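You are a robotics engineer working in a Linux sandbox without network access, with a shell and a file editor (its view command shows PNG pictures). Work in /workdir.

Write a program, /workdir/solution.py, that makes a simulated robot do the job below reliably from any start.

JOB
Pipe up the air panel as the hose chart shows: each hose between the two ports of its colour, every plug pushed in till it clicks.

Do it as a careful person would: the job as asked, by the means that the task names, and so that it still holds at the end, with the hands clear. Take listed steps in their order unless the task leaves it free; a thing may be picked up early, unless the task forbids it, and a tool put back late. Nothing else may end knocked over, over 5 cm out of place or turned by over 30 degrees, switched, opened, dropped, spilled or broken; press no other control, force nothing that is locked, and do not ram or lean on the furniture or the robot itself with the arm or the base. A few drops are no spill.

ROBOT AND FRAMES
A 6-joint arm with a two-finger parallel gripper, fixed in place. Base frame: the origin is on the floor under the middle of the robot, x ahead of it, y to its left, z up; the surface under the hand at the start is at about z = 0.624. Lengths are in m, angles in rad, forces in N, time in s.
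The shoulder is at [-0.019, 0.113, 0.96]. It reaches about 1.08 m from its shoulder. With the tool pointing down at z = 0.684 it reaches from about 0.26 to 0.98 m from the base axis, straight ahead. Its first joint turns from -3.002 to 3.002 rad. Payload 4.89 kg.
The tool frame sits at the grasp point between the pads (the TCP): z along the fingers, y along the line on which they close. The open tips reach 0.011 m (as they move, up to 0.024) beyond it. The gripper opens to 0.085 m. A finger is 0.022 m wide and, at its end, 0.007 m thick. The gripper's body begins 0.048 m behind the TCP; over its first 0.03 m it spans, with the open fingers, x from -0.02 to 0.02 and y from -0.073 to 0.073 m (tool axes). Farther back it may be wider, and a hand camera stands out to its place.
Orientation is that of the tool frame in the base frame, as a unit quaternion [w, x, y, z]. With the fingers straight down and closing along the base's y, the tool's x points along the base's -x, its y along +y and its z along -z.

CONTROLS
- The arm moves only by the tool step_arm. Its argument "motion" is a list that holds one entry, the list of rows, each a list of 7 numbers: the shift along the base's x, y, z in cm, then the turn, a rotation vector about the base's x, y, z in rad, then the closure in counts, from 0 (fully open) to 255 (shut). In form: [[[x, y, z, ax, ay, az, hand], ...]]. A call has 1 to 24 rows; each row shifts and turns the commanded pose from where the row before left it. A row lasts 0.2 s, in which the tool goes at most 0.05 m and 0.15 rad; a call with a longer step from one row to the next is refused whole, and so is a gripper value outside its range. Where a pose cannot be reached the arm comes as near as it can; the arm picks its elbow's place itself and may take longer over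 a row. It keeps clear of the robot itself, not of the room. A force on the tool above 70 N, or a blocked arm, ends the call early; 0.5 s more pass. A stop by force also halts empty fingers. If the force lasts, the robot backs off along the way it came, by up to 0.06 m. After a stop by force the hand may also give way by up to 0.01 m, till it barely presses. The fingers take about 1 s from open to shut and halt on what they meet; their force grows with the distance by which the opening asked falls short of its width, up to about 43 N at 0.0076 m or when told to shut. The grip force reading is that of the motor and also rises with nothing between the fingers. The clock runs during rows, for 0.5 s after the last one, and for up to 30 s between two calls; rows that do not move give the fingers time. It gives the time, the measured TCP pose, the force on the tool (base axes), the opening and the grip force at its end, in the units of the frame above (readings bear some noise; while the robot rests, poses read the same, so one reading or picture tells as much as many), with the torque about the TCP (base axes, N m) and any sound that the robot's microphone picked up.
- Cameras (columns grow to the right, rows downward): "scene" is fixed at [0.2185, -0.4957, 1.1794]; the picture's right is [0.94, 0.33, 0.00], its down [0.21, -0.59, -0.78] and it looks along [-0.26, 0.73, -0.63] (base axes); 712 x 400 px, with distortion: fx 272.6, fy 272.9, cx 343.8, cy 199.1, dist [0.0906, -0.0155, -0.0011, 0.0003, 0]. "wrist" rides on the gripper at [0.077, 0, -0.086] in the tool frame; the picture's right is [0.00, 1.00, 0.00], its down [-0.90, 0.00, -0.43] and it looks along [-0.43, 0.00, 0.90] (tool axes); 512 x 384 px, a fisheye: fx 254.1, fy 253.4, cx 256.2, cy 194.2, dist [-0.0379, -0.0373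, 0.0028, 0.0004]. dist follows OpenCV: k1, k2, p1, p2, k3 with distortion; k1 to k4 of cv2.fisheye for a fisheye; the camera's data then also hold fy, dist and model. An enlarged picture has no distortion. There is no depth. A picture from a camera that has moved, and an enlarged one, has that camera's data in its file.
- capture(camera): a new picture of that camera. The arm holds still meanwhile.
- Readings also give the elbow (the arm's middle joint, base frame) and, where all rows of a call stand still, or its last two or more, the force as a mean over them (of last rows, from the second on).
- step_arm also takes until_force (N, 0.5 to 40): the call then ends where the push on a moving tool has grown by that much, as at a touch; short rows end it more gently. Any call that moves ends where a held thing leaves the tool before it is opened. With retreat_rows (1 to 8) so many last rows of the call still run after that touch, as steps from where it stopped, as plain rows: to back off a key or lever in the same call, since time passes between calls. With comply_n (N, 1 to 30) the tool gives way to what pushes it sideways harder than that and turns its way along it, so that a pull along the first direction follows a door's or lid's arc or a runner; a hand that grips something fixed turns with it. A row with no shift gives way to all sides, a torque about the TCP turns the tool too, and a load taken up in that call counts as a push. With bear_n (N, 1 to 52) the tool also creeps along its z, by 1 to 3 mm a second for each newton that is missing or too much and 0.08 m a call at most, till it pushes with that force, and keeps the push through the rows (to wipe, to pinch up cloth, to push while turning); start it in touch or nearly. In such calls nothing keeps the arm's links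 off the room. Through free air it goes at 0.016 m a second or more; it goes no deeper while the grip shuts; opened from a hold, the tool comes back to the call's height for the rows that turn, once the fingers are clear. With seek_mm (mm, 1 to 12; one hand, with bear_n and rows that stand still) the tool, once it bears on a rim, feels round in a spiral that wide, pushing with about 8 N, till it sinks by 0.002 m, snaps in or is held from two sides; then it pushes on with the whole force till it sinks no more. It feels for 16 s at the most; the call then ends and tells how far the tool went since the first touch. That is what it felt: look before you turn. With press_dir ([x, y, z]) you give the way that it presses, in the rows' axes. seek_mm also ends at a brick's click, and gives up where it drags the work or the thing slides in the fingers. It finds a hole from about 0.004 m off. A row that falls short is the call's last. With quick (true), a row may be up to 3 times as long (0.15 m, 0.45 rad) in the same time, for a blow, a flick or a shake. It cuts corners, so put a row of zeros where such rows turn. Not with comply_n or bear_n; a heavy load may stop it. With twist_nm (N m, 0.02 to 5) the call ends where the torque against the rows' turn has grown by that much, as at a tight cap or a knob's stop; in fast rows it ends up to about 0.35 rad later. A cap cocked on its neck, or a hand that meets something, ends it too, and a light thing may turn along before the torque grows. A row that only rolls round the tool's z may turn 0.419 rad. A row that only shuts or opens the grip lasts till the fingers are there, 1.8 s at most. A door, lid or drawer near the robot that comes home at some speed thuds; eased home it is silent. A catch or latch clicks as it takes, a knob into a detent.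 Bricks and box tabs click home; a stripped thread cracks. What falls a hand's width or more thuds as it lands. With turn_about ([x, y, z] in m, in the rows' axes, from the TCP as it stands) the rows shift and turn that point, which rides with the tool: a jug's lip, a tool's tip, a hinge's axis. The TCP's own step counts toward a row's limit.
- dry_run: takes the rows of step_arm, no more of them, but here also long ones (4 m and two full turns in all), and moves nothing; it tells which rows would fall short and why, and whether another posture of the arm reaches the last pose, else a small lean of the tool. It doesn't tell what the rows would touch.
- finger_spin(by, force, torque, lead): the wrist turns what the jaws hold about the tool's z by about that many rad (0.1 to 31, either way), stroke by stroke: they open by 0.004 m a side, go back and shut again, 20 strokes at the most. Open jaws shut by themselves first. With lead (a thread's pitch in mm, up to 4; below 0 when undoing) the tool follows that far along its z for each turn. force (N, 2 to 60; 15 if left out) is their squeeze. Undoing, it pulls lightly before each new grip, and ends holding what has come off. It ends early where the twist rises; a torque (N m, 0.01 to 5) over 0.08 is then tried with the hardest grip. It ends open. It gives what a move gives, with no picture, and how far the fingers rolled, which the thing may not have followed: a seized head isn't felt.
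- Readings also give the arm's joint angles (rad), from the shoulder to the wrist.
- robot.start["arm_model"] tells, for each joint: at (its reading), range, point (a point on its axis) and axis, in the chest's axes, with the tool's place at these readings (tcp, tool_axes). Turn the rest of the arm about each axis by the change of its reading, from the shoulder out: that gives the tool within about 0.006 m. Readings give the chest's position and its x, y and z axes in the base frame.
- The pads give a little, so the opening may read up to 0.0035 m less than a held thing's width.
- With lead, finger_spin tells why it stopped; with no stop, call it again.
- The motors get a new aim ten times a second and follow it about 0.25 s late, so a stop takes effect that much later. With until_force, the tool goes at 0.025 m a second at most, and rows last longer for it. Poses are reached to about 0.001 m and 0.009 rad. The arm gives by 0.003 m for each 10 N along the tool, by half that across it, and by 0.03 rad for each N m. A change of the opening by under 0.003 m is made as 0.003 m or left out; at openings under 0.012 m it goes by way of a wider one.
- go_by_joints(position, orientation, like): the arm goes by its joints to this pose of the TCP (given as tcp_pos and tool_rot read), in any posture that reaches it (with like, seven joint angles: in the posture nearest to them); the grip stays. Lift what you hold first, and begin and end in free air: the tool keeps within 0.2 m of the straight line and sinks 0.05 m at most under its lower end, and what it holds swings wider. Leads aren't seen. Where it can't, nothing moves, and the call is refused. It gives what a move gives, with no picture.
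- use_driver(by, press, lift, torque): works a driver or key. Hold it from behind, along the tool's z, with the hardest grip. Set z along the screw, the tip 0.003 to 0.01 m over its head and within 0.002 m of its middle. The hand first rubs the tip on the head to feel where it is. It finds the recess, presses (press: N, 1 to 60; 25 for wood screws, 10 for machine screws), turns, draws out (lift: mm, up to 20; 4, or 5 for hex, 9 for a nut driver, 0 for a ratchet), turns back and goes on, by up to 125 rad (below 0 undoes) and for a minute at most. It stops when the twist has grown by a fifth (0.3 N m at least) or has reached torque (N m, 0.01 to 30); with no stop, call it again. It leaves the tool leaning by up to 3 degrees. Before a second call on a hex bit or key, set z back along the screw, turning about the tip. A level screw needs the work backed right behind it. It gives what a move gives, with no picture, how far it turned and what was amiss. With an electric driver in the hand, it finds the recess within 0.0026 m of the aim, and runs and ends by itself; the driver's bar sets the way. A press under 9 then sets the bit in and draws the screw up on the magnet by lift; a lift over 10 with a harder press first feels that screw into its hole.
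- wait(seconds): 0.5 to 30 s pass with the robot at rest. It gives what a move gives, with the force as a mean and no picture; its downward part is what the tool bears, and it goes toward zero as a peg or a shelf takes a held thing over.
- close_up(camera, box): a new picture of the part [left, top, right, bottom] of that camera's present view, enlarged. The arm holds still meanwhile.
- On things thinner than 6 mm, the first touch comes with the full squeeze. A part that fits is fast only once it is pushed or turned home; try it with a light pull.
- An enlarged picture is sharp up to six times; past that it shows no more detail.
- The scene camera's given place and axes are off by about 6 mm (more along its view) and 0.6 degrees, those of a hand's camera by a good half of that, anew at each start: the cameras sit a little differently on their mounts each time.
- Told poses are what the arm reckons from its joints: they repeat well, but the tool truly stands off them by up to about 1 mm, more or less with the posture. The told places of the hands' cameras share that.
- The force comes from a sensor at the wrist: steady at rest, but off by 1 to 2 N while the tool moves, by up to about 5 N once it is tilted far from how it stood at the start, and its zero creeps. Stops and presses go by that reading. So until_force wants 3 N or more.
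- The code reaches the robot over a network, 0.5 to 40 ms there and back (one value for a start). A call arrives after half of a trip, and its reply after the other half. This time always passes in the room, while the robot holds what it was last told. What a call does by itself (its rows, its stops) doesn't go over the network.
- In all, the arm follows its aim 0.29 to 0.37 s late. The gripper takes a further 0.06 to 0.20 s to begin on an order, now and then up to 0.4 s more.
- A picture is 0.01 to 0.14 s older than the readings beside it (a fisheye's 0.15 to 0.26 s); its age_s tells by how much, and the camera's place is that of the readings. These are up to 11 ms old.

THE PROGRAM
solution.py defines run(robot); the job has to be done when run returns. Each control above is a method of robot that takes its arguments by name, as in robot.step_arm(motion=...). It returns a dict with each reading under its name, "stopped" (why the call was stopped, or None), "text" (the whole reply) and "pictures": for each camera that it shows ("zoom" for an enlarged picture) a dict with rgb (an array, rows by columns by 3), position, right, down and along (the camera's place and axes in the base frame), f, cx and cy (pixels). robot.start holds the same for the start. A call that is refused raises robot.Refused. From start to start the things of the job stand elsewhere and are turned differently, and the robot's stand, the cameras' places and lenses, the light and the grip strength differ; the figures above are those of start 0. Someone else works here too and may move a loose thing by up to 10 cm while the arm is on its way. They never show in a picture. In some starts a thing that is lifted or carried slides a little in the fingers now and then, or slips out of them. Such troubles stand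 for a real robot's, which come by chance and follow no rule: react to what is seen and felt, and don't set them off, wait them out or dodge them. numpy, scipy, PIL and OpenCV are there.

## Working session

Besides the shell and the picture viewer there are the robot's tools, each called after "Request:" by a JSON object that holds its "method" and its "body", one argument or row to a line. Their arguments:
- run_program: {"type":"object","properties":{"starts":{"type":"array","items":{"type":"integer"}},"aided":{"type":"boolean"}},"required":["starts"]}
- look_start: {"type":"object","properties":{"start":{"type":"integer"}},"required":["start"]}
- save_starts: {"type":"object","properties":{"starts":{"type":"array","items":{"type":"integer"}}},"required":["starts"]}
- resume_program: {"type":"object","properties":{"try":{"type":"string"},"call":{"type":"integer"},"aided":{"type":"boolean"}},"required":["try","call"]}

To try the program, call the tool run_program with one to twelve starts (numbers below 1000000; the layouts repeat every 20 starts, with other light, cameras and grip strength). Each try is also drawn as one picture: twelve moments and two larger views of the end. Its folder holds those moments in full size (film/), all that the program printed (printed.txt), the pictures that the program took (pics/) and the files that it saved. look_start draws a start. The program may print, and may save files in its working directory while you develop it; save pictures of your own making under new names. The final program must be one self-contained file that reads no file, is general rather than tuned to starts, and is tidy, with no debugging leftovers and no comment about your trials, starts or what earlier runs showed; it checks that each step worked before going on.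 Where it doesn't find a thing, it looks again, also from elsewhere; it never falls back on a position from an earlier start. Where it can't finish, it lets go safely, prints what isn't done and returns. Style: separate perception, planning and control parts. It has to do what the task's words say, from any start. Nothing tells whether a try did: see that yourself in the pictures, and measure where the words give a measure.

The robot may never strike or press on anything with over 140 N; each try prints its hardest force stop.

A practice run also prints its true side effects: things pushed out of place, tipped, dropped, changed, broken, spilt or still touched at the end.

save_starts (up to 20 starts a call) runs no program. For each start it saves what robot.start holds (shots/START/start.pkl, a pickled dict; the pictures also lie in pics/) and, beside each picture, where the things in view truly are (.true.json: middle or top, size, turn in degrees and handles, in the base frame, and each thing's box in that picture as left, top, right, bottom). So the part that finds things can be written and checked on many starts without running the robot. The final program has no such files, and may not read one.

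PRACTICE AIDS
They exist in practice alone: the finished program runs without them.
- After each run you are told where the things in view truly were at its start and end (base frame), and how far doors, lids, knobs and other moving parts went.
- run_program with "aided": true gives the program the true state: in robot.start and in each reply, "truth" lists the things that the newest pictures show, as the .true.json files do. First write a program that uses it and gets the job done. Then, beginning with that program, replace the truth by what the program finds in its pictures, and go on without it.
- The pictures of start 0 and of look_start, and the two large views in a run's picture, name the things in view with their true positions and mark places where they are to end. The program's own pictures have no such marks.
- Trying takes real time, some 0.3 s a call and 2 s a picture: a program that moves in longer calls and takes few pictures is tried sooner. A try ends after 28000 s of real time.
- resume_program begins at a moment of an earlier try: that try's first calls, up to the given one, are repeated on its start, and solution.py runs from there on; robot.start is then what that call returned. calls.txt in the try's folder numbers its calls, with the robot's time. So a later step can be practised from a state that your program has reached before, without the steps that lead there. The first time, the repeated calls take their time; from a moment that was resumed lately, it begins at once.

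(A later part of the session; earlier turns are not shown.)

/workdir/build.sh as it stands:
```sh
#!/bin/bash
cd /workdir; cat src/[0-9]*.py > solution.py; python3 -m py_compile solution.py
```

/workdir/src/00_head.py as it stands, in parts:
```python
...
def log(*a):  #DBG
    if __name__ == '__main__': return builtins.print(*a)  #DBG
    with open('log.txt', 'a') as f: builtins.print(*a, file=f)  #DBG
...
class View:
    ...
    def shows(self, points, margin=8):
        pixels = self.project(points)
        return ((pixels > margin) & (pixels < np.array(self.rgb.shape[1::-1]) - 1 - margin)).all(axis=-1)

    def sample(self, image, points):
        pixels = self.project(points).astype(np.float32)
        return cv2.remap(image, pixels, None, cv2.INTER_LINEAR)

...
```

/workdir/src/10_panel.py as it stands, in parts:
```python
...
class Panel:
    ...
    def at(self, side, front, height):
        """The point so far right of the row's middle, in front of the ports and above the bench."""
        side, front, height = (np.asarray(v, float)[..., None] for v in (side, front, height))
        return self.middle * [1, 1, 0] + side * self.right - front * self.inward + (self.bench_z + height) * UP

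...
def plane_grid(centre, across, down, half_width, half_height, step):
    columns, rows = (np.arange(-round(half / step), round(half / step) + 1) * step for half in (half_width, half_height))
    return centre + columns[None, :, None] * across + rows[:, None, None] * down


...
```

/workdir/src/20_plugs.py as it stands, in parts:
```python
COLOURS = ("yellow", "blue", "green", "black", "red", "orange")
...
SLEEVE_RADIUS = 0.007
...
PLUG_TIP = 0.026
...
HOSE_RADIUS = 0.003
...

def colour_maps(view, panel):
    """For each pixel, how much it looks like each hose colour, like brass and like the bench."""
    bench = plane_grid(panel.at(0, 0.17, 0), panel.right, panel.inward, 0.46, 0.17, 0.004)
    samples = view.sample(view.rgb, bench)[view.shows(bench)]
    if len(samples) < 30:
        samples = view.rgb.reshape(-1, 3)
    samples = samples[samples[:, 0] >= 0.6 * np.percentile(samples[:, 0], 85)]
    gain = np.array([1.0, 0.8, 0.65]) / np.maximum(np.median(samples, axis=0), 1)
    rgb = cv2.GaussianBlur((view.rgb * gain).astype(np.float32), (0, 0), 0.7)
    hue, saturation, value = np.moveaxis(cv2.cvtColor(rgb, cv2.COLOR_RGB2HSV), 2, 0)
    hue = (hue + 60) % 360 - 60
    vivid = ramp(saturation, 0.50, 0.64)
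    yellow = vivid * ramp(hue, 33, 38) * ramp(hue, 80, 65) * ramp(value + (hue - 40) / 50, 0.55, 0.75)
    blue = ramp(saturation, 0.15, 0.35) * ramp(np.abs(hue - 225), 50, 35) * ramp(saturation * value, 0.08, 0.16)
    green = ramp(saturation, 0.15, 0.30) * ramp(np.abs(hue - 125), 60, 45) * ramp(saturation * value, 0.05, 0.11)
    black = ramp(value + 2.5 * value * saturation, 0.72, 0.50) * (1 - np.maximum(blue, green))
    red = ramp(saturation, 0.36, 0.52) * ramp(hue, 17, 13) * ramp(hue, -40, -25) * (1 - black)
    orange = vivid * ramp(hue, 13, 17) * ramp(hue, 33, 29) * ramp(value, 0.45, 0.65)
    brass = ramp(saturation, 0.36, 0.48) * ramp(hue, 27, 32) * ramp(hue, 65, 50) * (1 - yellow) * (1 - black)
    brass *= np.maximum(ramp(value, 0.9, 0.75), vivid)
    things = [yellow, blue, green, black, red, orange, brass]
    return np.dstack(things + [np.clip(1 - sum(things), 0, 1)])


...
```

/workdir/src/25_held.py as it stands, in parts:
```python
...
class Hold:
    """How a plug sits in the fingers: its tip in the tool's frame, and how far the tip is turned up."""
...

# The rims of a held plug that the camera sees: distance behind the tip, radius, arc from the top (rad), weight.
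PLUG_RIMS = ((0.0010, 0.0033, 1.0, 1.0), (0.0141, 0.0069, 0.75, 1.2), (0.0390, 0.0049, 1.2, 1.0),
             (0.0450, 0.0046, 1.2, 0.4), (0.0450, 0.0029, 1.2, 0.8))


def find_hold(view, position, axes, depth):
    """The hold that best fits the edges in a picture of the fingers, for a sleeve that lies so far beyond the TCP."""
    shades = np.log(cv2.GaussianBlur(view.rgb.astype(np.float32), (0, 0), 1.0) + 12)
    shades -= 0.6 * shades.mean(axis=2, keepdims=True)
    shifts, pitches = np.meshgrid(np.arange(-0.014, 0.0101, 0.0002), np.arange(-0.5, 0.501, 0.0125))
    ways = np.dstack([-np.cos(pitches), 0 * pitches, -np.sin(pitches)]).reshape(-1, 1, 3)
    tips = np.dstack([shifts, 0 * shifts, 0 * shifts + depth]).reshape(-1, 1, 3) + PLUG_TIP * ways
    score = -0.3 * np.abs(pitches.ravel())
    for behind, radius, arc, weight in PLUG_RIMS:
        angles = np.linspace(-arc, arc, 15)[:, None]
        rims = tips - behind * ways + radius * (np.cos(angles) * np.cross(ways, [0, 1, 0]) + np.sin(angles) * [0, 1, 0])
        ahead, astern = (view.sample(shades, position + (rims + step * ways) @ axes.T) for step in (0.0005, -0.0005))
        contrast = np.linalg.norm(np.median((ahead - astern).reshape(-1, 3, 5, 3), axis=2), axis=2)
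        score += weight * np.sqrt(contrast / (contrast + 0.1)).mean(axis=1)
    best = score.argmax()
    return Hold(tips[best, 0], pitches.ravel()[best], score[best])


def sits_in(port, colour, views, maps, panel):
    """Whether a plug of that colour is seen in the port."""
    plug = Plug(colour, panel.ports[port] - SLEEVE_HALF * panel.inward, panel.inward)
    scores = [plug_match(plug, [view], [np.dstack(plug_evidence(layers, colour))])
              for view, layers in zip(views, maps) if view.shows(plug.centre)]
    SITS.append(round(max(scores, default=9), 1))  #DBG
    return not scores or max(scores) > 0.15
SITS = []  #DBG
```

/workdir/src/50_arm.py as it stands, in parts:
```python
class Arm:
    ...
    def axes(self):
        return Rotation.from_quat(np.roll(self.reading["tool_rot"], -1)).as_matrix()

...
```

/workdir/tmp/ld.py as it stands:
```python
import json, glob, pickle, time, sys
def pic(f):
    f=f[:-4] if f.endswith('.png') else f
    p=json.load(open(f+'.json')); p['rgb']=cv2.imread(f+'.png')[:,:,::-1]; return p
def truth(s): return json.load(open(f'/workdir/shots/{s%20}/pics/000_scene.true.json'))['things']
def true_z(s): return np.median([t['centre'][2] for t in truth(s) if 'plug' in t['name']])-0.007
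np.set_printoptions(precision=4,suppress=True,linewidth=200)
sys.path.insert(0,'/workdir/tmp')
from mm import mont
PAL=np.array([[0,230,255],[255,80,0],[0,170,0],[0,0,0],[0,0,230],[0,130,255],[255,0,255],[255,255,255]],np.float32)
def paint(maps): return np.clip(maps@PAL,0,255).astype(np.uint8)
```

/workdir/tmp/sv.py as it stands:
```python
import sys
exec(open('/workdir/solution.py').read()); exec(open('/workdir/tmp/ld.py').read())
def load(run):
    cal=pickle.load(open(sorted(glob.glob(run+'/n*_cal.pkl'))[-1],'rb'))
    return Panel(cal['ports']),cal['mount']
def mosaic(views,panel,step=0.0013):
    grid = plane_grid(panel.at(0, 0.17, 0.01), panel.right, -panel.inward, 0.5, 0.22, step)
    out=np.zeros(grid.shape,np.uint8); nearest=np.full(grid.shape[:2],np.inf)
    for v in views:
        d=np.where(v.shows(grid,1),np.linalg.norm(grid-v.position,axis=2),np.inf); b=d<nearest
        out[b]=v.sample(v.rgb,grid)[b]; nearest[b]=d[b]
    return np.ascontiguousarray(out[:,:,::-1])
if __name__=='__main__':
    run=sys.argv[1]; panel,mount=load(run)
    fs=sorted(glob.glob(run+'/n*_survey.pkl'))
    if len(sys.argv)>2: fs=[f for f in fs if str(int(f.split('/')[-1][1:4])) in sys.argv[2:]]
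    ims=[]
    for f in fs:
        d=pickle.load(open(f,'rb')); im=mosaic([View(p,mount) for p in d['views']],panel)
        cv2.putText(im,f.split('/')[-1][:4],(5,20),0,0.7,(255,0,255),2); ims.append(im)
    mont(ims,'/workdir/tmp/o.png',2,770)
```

View /workdir/tmp/o.png

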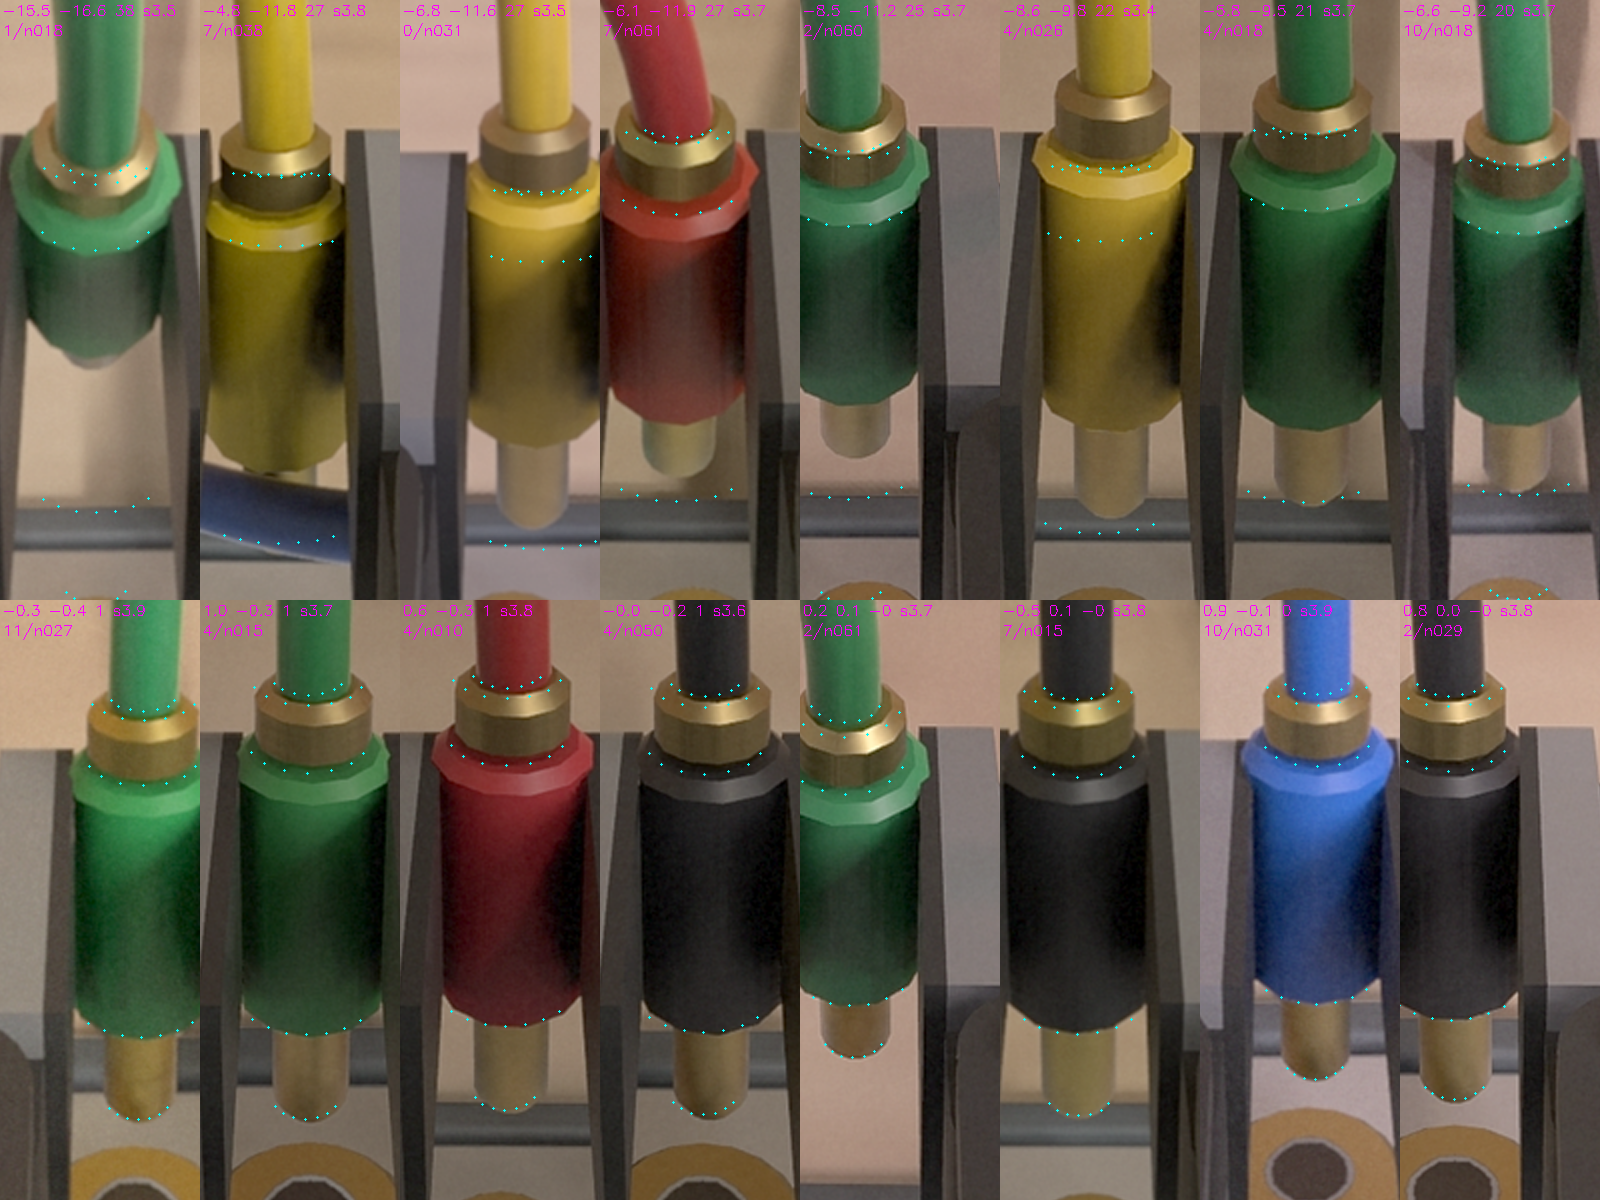

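```bash
cd /workdir; python3 - <<'E'
import re
s=open('src/25_held.py').read()
old=s[s.index('# The rims of a held plug'):s.index('def sits_in')]
new='''# The rims of a held plug that the camera sees: distance behind the tip, radius, arc from the top (rad), weight.
PLUG_RIMS = ((0.0010, 0.0033, 1.0, 0.8), (0.0141, 0.0069, 0.75, 1.0), (0.0380, 0.0069, 0.9, 0.7),
             (0.0390, 0.0049, 1.2, 1.0), (0.0450, 0.0046, 1.2, 0.4), (0.0450, 0.0029, 1.2, 0.8))


def find_hold(view, position, axes, depth):
    """The hold that best fits a picture of the fingers, for a sleeve that lies so far beyond the TCP.

    It has edges at the plug's rims and none along the back of the sleeve.
    """
    shades = np.log(cv2.GaussianBlur(view.rgb.astype(np.float32), (0, 0), 1.0) + 12)
    shades -= 0.6 * shades.mean(axis=2, keepdims=True)
    shifts, pitches = np.meshgrid(np.arange(-0.014, 0.0101, 0.0002), np.arange(-0.7, 0.701, 0.0125))
    ways = np.dstack([-np.cos(pitches), 0 * pitches, -np.sin(pitches)]).reshape(-1, 1, 3)
    tips = np.dstack([shifts, 0 * shifts, 0 * shifts + depth]).reshape(-1, 1, 3) + PLUG_TIP * ways

    def edge_strength(behind, radius, arc, parts):
        angles = np.linspace(-arc, arc, 5 * parts)[:, None]
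        rims = tips - behind * ways + radius * (np.cos(angles) * np.cross(ways, [0, 1, 0]) + np.sin(angles) * [0, 1, 0])
        ahead, astern = (view.sample(shades, position + (rims + step * ways) @ axes.T) for step in (0.0005, -0.0005))
        contrast = np.linalg.norm(np.median((ahead - astern).reshape(-1, parts, 5, 3), axis=2), axis=2)
        return np.sqrt(contrast / (contrast + 0.1)).mean(axis=1)

    score = sum(weight * edge_strength(*rim, 3) for *rim, weight in PLUG_RIMS) - 0.3 * np.abs(pitches.ravel())
    score -= np.max([edge_strength(behind, SLEEVE_RADIUS, 0.6, 1) for behind in np.arange(0.017, 0.036, 0.001)], axis=0)
    best = score.argmax()
    return Hold(tips[best, 0], pitches.ravel()[best], score[best])


'''
open('src/25_held.py','w').write(s.replace(old,new))
E
./build.sh; time python3 tmp/h2.py runs/013_start* runs/012_start*
```

```text
runs/013_start0 23 median [ 2.   0.4 -0.9  3.3] mad [0.3 0.2 0.5 0.1] bad 0 minscore 3.0
runs/013_start1 21 median [ 0.3  0.1 -0.3  3.3] mad [0.3 0.3 0.6 0.1] bad 0 minscore 2.8
runs/013_start10 20 median [ 0.5  0.3 -0.7  3.3] mad [0.6 0.1 0.3 0.1] bad 0 minscore 3.2
runs/013_start11 20 median [-0.9 -0.1  0.2  3.4] mad [0.6 0.3 0.7 0.1] bad 0 minscore 3.2
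runs/013_start2 20 median [ 0.3  0.1 -0.2  3.3] mad [0.3 0.2 0.5 0.1] bad 0 minscore 3.2
runs/013_start4 21 median [ 0.4 -0.1  0.3  3.3] mad [0.4 0.2 0.4 0.1] bad 0 minscore 3.0
runs/013_start5 20 median [ 0.3 -0.1  0.2  3.3] mad [0.3 0.2 0.4 0.2] bad 0 minscore 3.0
runs/013_start7 23 median [ 0.2  0.2 -0.5  3.4] mad [0.5 0.3 0.7 0.1] bad 2 minscore 3.2
runs/012_start0 20 median [ 1.7  0.5 -1.2  3.4] mad [0.3 0.2 0.5 0.1] bad 0 minscore 2.9
runs/012_start1 20 median [ 0.5  0.1 -0.1  3.3] mad [0.3 0.2 0.4 0.1] bad 0 minscore 3.1
runs/012_start10 20 median [ 0.1  0.4 -0.8  3.3] mad [0.4 0.3 0.7 0.2] bad 0 minscore 2.9
runs/012_start2 16 median [ 0.3  0.1 -0.2  3.4] mad [0.5 0.2 0.4 0.1] bad 1 minscore 3.0
runs/012_start7 20 median [-0.3 -0.2  0.3  3.4] mad [0.5 0.2 0.5 0.2] bad 1 minscore 3.1
runs/012_start8 20 median [ 1.6  0.3 -0.7  3.3] mad [0.5 0.2 0.4 0.1] bad 0 minscore 2.8
real	2m21.463s
user	2m11.645s
sys	0m13.347s
```

View /workdir/tmp/o.png

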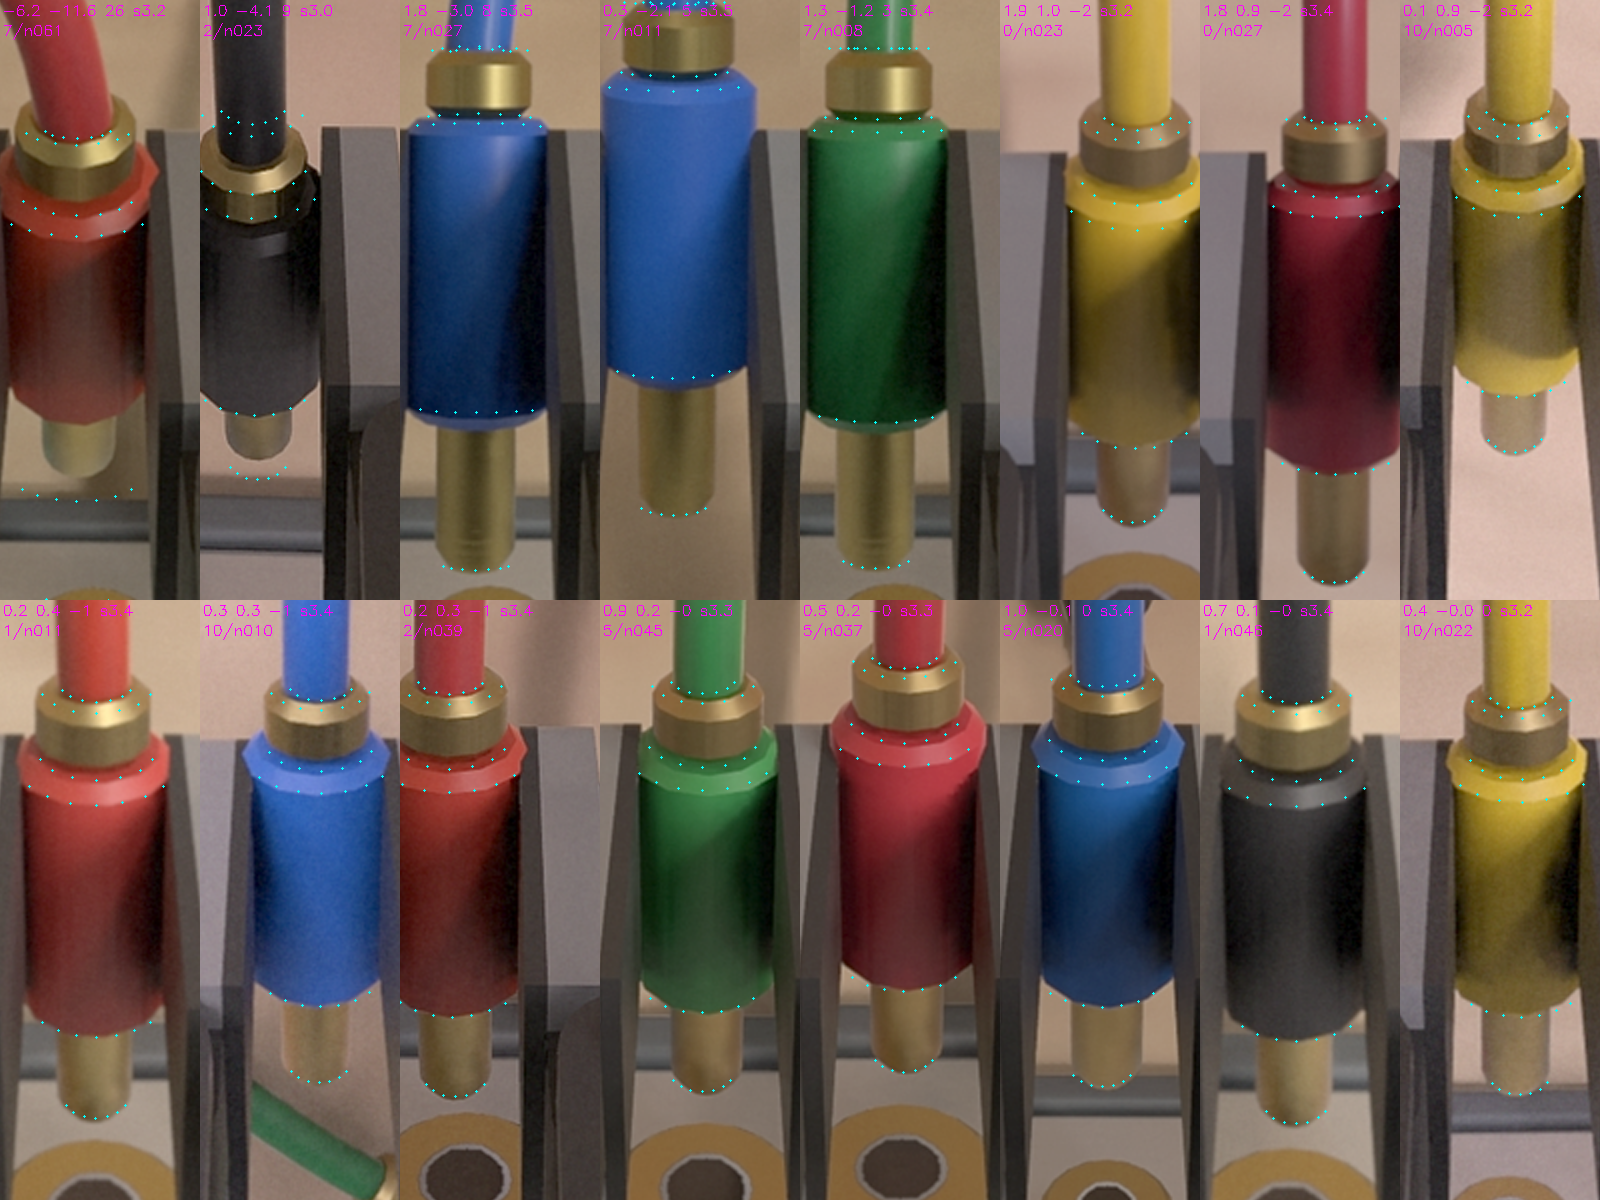

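```bash
cd /workdir; for d in runs/013_start*; do echo == $d; grep -B7 -E "PICK FAILED|CARRY FAILED" $d/log.txt | grep -v "^survey\|plan\|look" | cut -c1-200; done; grep -h "heard" runs/013_start*/log.txt | awk '{print $2}' | sort | uniq -c; grep -h "^survey" runs/013_start*/log.txt | sed 's/.*sits//' | tr ' ' '\n' | sort -n | uniq -c
```

```text
== runs/013_start0
== runs/013_start1
== runs/013_start10
== runs/013_start11
   plug h 7.0 pitch -1.0 score 0.97 r 7 open 26.0 side 0.0 swerve 0 cost 0.0
      stop stopped in row 8: the force on the tool changed by as much as was asked; the commanded pos 597.1 [ 0.2  0.2 -0.4]
   touch at [ 0.5  0.5 -1.1] height 23.9 w 0.0255 [ 0.2  0.2 -0.4]
   shut 0.0133 height 24.8 [ 0.84  0.19 -0.06]
   expect [-1.9 -0.  17.8]
      stop stopped in row 4: the force on the tool changed by as much as was asked; the commanded pos 609.5 [ 3.   3.2 -6.9]
   CARRY FAILED 0.0133
--
STEP orange to 4 -0.245 from [0.201 0.173 0.007] 1167.0
   plug h 7.0 pitch -0.9 score 1.33 r 7 open 26.0 side 0.0 swerve 0 cost 0.0
   touch at [ 0.5  0.3 -0.8] height 24.2 w 0.0255 [-0.1 -0.1  4.2]
   shut 0.0136 height 24.7 [1.78 0.43 2.62]
   expect [-1.5  0.2 17.7]
      stop stopped in row 3: the force on the tool changed by as much as was asked; the commanded pos 1197.6 [ 3.1  3.8 -6.6]
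   CARRY FAILED 0.0136
== runs/013_start2
      push [ 0.2 13.4  0.7] [  1.  -21.5   4.1]
STEP orange to 1 None from [-0.25   0.154  0.007] 702.9
   plug h 8.2 pitch -7.1 score 0.84 r 7 open 21.5 side -2.3 swerve -16 cost 33.9
      stop stopped in row 6: the force on the tool changed by as much as was asked; the commanded pos 724.2 [-0.5 -0.4  1.7]
   touch at [ 0.2 -0.   8.8] height 35.5 w 0.0207 [-0.5 -0.4  1.7]
   PICK FAILED
--
STEP green to 11 None from [-0.061  0.153  0.007] 1105.0
   plug h 7.0 pitch 0.0 score 0.00 r 3 open 18.0 side 0.0 swerve 22 cost 87.0
   CLEARING 0.30000000000000066 None
   touch at [-0.1  0.2 -2.7] height 60.8 w 0.0179 [-0.7 -1.6 -0.3]
   shut 0.0 height 62.0 [-0.18 -1.14 -0.73]
   PICK FAILED
--
STEP green to 11 None from [-0.064  0.153  0.007] 1148.0
   plug h 18.8 pitch -29.8 score 1.07 r 7 open 26.0 side 0.0 swerve 0 cost 1.0
   touch at [ 0.3  0.4 -3.6] height 34.1 w 0.0261 [ 0.  -0.3 -1. ]
   shut 0.0137 height 35.0 [ 0.03 -0.43 -1.11]
   expect [-2.2 -0.7 16.3]
      stop stopped in row 7: the force on the tool changed by as much as was asked; the commanded pos 1183.0 [-1.9  4.4 -2.2]
   CARRY FAILED 0.0133
== runs/013_start4
   plug h 7.0 pitch 0.0 score 0.00 r 3 open 15.5 side 1.2 swerve 0 cost 30.0
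   CLEARING -0.0999999999999997 None
   touch at [ 0.4  0.2 -3.4] height 60.1 w 0.0156 [0.1 0.1 0.2]
   shut 0.0048 height 61.0 [ 0.41 -0.41 -0.15]
   expect [-46.3 -47.6  53.9]
      stop stopped in row 1: the force on the tool changed by as much as was asked; the commanded pos 764.2 [ 1.3  0.6 -5.1]
   CARRY FAILED 0.0048
== runs/013_start5
== runs/013_start7
     96 snap
      8 thud
    142 
      9 0.4
     38 0.5
     60 0.6
    135 0.7
    191 0.8
    175 0.9
    125 1.0
     83 1.1
     16 1.2
```

```bash
cd /workdir; ls runs/013_start0 | grep -v pkl; ls runs/013_start0/film; ls runs | grep -v _start | head; du -sh runs; df -h /workdir | tail -1
```

```text
calls.txt
film
film.png
log.txt
pics
printed.txt
solution.py
00_0s.png
01_39s.png
02_63s.png
03_122s.png
04_193s.png
05_274s.png
06_348s.png
07_489s.png
08_686s.png
09_893s.png
10_993s.png
11_1107s.png
4.1G	runs
/dev/vda        252G  5.5G   76G   7% /
```

```bash
cd /workdir; grep -v "push\|held\|expect\|touch\|shut\|look" runs/013_start11/log.txt | cut -c1-200 | sed 's/^\(survey [0-9]*\).*/\1/'; python3 tmp/sv.py runs/013_start11
```

```text
row score 10.751891046731362 37
fit [7, 5, 4, 5, 4, 5, 5, 5, 4, 5] rms mm 0.17 [-2.8 -0.  -2.   6.5  1.2  1.3] bench 0.6194
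chart votes {'bk oe be bk oe yw be yw rd gn rd gn ': 89}
survey 2
   plan 14.2  blackR>3(-0.31,0.6) orangeL>park(0.42,1.8) redR>10(0.09,-0.0) greenR>11(0.05,7.9) yellowR>7(-0.06,5.2) blueR>6(-0.10,1.1) orangeR>4(-0.24,1.9) {'yellow': ['blue', 'green'], 'blue': ['yel
STEP black to 3 -0.315 from [0.038 0.081 0.007] 42.0
   plug h 7.0 pitch 0.4 score 1.25 r 7 open 26.0 side 0.0 swerve 0 cost 0.0
      heard snap 115.0
survey 6
STEP black to 0 None from [-0.299  0.113  0.007] 132.6
   plug h 7.0 pitch -1.0 score 0.98 r 7 open 26.0 side 0.0 swerve 0 cost 0.0
      heard snap 177.9
survey 10
   plan 15.0  orangeL>park(0.42,1.8) redR>10(0.09,-0.0) greenR>11(0.05,7.9) yellowR>7(-0.06,4.7) blueR>6(-0.10,1.5) orangeR>4(-0.24,1.9) {'yellow': ['blue', 'green', 'black'], 'blue': ['yellow', 'gree
STEP orange to None 0.425 from [0.285 0.164 0.007] 196.6
   plug h 7.9 pitch 5.9 score 1.35 r 7 open 26.0 side 0.0 swerve 0 cost 0.0
survey 12
   plan 14.0  redR>10(0.09,0.0) greenR>11(0.05,7.9) yellowR>7(-0.06,3.7) blueR>6(-0.10,0.8) orangeL>1(-0.07,5.1) {'yellow': ['blue', 'green'], 'blue': ['yellow', 'green'], 'green': ['yellow', 'blue', 
STEP red to 10 0.085 from [0.144 0.135 0.007] 270.4
   plug h 7.0 pitch 0.5 score 1.29 r 7 open 26.0 side 0.0 swerve 0 cost 0.0
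      heard snap 340.6
survey 16
STEP red to 8 None from [0.075 0.12  0.007] 359.2
   plug h 7.0 pitch 0.2 score 1.19 r 7 open 26.0 side 0.0 swerve 0 cost 0.0
      heard snap 403.1
survey 20
   plan 17.3  greenR>11(0.05,8.1) yellowR>7(-0.06,4.5) blueR>6(-0.10,1.7) orangeL>1(-0.07,5.1) {'yellow': ['blue', 'green', 'black'], 'blue': ['yellow', 'green'], 'green': ['yellow', 'blue', 'black'],
STEP green to 11 0.05 from [-0.094  0.089  0.007] 422.3
   plug h 7.0 pitch 1.0 score 1.39 r 7 open 26.0 side 0.0 swerve 0 cost 0.0
      heard snap 494.7
survey 24
STEP green to 9 None from [0.106 0.092 0.007] 513.7
   plug h 7.0 pitch -0.6 score 1.06 r 7 open 26.0 side 0.0 swerve 12 cost 6.1
      heard snap 560.4
survey 28
   plan 8.8  yellowL>5(0.11,6.7) blueR>6(-0.10,0.8) orangeL>1(-0.07,1.8) {'yellow': ['blue', 'black'], 'blue': ['yellow']}
STEP yellow to 5 0.11 from [-0.219  0.17   0.007] 578.0
   plug h 7.0 pitch -1.0 score 0.97 r 7 open 26.0 side 0.0 swerve 0 cost 0.0
      stop stopped in row 8: the force on the tool changed by as much as was asked; the commanded pos 597.1 [ 0.2  0.2 -0.4]
      stop stopped in row 4: the force on the tool changed by as much as was asked; the commanded pos 609.5 [ 3.   3.2 -6.9]
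   CARRY FAILED 0.0133
survey 30
   plan 8.3  blueR>park(-0.42,4.8) yellowR>7(-0.06,1.0) blueL>2(-0.07,1.2) orangeL>1(-0.07,1.8) {'yellow': ['blue', 'black'], 'blue': ['yellow']}
STEP blue to None -0.425 from [-0.099  0.107  0.007] 635.1
   plug h 7.0 pitch 0.1 score 1.22 r 7 open 24.5 side 0.7 swerve 0 cost 16.9
survey 32
   plan 5.1  yellowR>7(-0.06,3.3) blueR>6(-0.10,0.8) orangeR>4(-0.24,1.3) {'yellow': ['black']}
STEP yellow to 7 -0.06 from [-0.127  0.149  0.007] 712.5
   plug h 7.9 pitch 5.8 score 0.38 r 3 open 18.0 side 0.0 swerve 0 cost 37.1
   PUT OFF
survey 34
   plan 5.0  yellowL>park(0.42,2.8) yellowR>7(-0.06,-0.0) blueR>6(-0.10,0.8) orangeL>1(-0.07,1.8) {'yellow': ['black']}
STEP yellow to None 0.425 from [-0.152  0.125  0.007] 734.2
   plug h 7.9 pitch -5.6 score 0.89 r 3 open 18.0 side 0.0 swerve 0 cost 36.0
   PUT OFF
survey 36
   plan 8.9  yellowR>7(-0.06,6.4) blueL>2(-0.07,1.2) orangeL>1(-0.07,1.8) {'yellow': ['black']}
STEP yellow to 7 -0.06 from [-0.159  0.143  0.007] 756.7
   plug h 7.5 pitch 4.1 score 0.67 r 3 open 18.0 side 0.0 swerve 0 cost 35.0
   PUT OFF
survey 38
   plan 9.0  yellowR>7(-0.06,6.8) blueR>6(-0.10,0.8) orangeL>1(-0.07,1.9) {'yellow': ['black']}
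STEP yellow to 7 -0.06 from [-0.127  0.149  0.007] 779.2
   plug h 8.0 pitch 6.0 score 0.38 r 3 open 18.0 side 0.0 swerve 0 cost 37.8
   CLEARING 0.03500000000000042 -0.07499999999999958
      heard thud 823.5
survey 40
   plan 2.2  yellowR>7(-0.06,-0.0) blueR>6(-0.10,0.8) orangeL>1(-0.07,1.8) {}
STEP yellow to 7 -0.06 from [0.039 0.065 0.007] 857.5
   plug h 7.0 pitch -0.0 score 1.32 r 7 open 26.0 side 0.0 swerve 0 cost 0.0
      heard snap 926.6
survey 44
STEP yellow to 5 None from [-0.069  0.11   0.007] 945.9
   plug h 7.0 pitch 0.8 score 0.98 r 7 open 26.0 side 0.0 swerve 0 cost 0.0
      heard snap 989.3
survey 48
   plan 2.5  blueR>6(-0.10,0.8) orangeR>4(-0.24,2.0) {}
STEP blue to 6 -0.1 from [-0.316  0.096  0.007] 1008.9
   plug h 7.0 pitch 0.0 score 1.27 r 7 open 26.0 side 0.0 swerve 0 cost 1.0
      heard snap 1084.6
survey 52
STEP blue to 2 None from [-0.097  0.084  0.007] 1102.4
   plug h 7.0 pitch 0.7 score 1.17 r 7 open 26.0 side 0.0 swerve 0 cost 1.0
      stop stopped in row 8: the force on the tool changed by as much as was asked; the commanded pos 1121.2 [0.2 0.  0.2]
      heard snap 1148.2
survey 56
   plan 2.4  orangeR>4(-0.24,2.4) {}
STEP orange to 4 -0.245 from [0.201 0.173 0.007] 1167.0
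   plug h 7.0 pitch -0.9 score 1.33 r 7 open 26.0 side 0.0 swerve 0 cost 0.0
      stop stopped in row 3: the force on the tool changed by as much as was asked; the commanded pos 1197.6 [ 3.1  3.8 -6.6]
   CARRY FAILED 0.0136
survey 58
   plan 3.0  orangeR>4(-0.24,3.0) {'orange': ['green']}
STEP orange to 4 -0.245 from [0.203 0.149 0.007] 1223.1
   plug h 7.0 pitch 0.3 score 1.22 r 7 open 26.0 side 0.0 swerve 0 cost 1.0
      heard snap 1298.1
survey 62
STEP orange to 1 None from [-0.242  0.132  0.007] 1317.8
   plug h 7.0 pitch -1.3 score 1.20 r 7 open 26.0 side 0.0 swerve 0 cost 0.0
      heard snap 1362.1
survey 66
```

View /workdir/runs/013_start11/film.png

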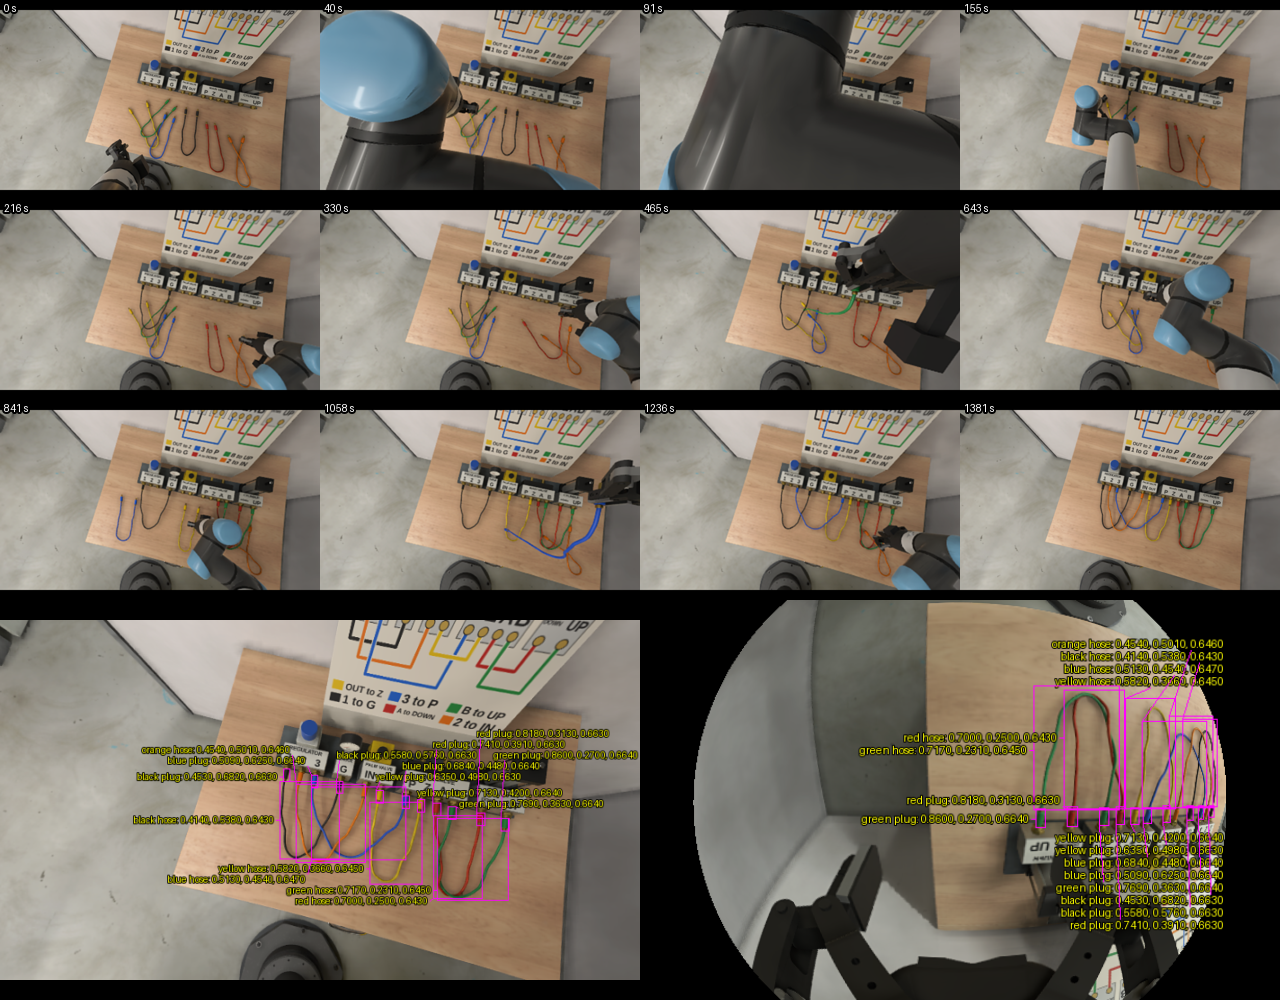

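```bash
cd /workdir; python3 - <<'E'
s=open('src/20_plugs.py').read()
old=s[s.index('def colour_maps'):s.index("    rgb = cv2.GaussianBlur((view.rgb * gain)")]
new='''def white_balance(view, panel):
    """The gains that give the bench in a picture a standard colour."""
    bench = plane_grid(panel.at(0, 0.17, 0), panel.right, panel.inward, 0.46, 0.17, 0.004)
    samples = view.sample(view.rgb, bench)[view.shows(bench)]
    if len(samples) < 30:
        samples = view.rgb.reshape(-1, 3)
    samples = samples[samples[:, 0] >= 0.6 * np.percentile(samples[:, 0], 85)]
    return np.array([1.0, 0.8, 0.65]) / np.maximum(np.median(samples, axis=0), 1)


def colour_maps(view, gain):
    """For each pixel, how much it looks like each hose colour, like brass and like the bench."""
'''
open('src/20_plugs.py','w').write(s.replace(old,new))
s=open('src/60_job.py').read()
open('src/60_job.py','w').write(s.replace('colour_maps(view, panel)','colour_maps(view, white_balance(view, panel))'))
E
./build.sh; sed -i 's/colour_maps(\([a-z]*\), *panel)/colour_maps(\1,white_balance(\1,panel))/' tmp/*.py
cat > tmp/hc.py <<'E'
exec(open('/workdir/tmp/sv.py').read().split("if __name__")[0])
R={c:[] for c in range(6)}
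for run in sys.argv[1:]:
    panel,mount=load(run); gain=None
    for f in sorted(glob.glob(run+'/n*_held.pkl')+glob.glob(run+'/n*_look.pkl')):
        d=pickle.load(open(f,'rb')); v=View(d['views'][-1],mount)
        if 'look' in f: gain=white_balance(v,panel); k=0; continue
        k+=1
        if k!=2: continue
        h=find_hold(v,d['position'],d['axes'],d['depth'])
        P=h.tip-np.arange(0.048,0.054,0.0005)[:,None,None]*h.axis+HOSE_RADIUS*np.cross(h.axis,[0,1,0])+np.linspace(-0.001,0.001,5)[:,None]*[0,1,0]
        m=v.sample(colour_maps(v,gain),d['position']+P@d['axes'].T).mean((0,1))
        R[d['colour']].append(m)
        if m[d['colour']]<0.7: print(f,COLOURS[d['colour']],m.round(2))
for c in R: print(COLOURS[c],len(R[c]),np.min(R[c],0).round(2),np.max(R[c],0).round(2))
E
python3 tmp/hc.py runs/013_start*
```

```text
yellow 17 [0.86 0.   0.   0.   0.   0.   0.   0.  ] [1.   0.   0.   0.   0.   0.   0.14 0.  ]
blue 16 [0. 1. 0. 0. 0. 0. 0. 0.] [0. 1. 0. 0. 0. 0. 0. 0.]
green 16 [0. 0. 1. 0. 0. 0. 0. 0.] [0. 0. 1. 0. 0. 0. 0. 0.]
black 16 [0. 0. 0. 1. 0. 0. 0. 0.] [0. 0. 0. 1. 0. 0. 0. 0.]
red 16 [0. 0. 0. 0. 1. 0. 0. 0.] [0. 0. 0. 0. 1. 0. 0. 0.]
orange 16 [0.   0.   0.   0.   0.   0.83 0.   0.  ] [0.   0.   0.   0.   0.   1.   0.51 0.07]
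```

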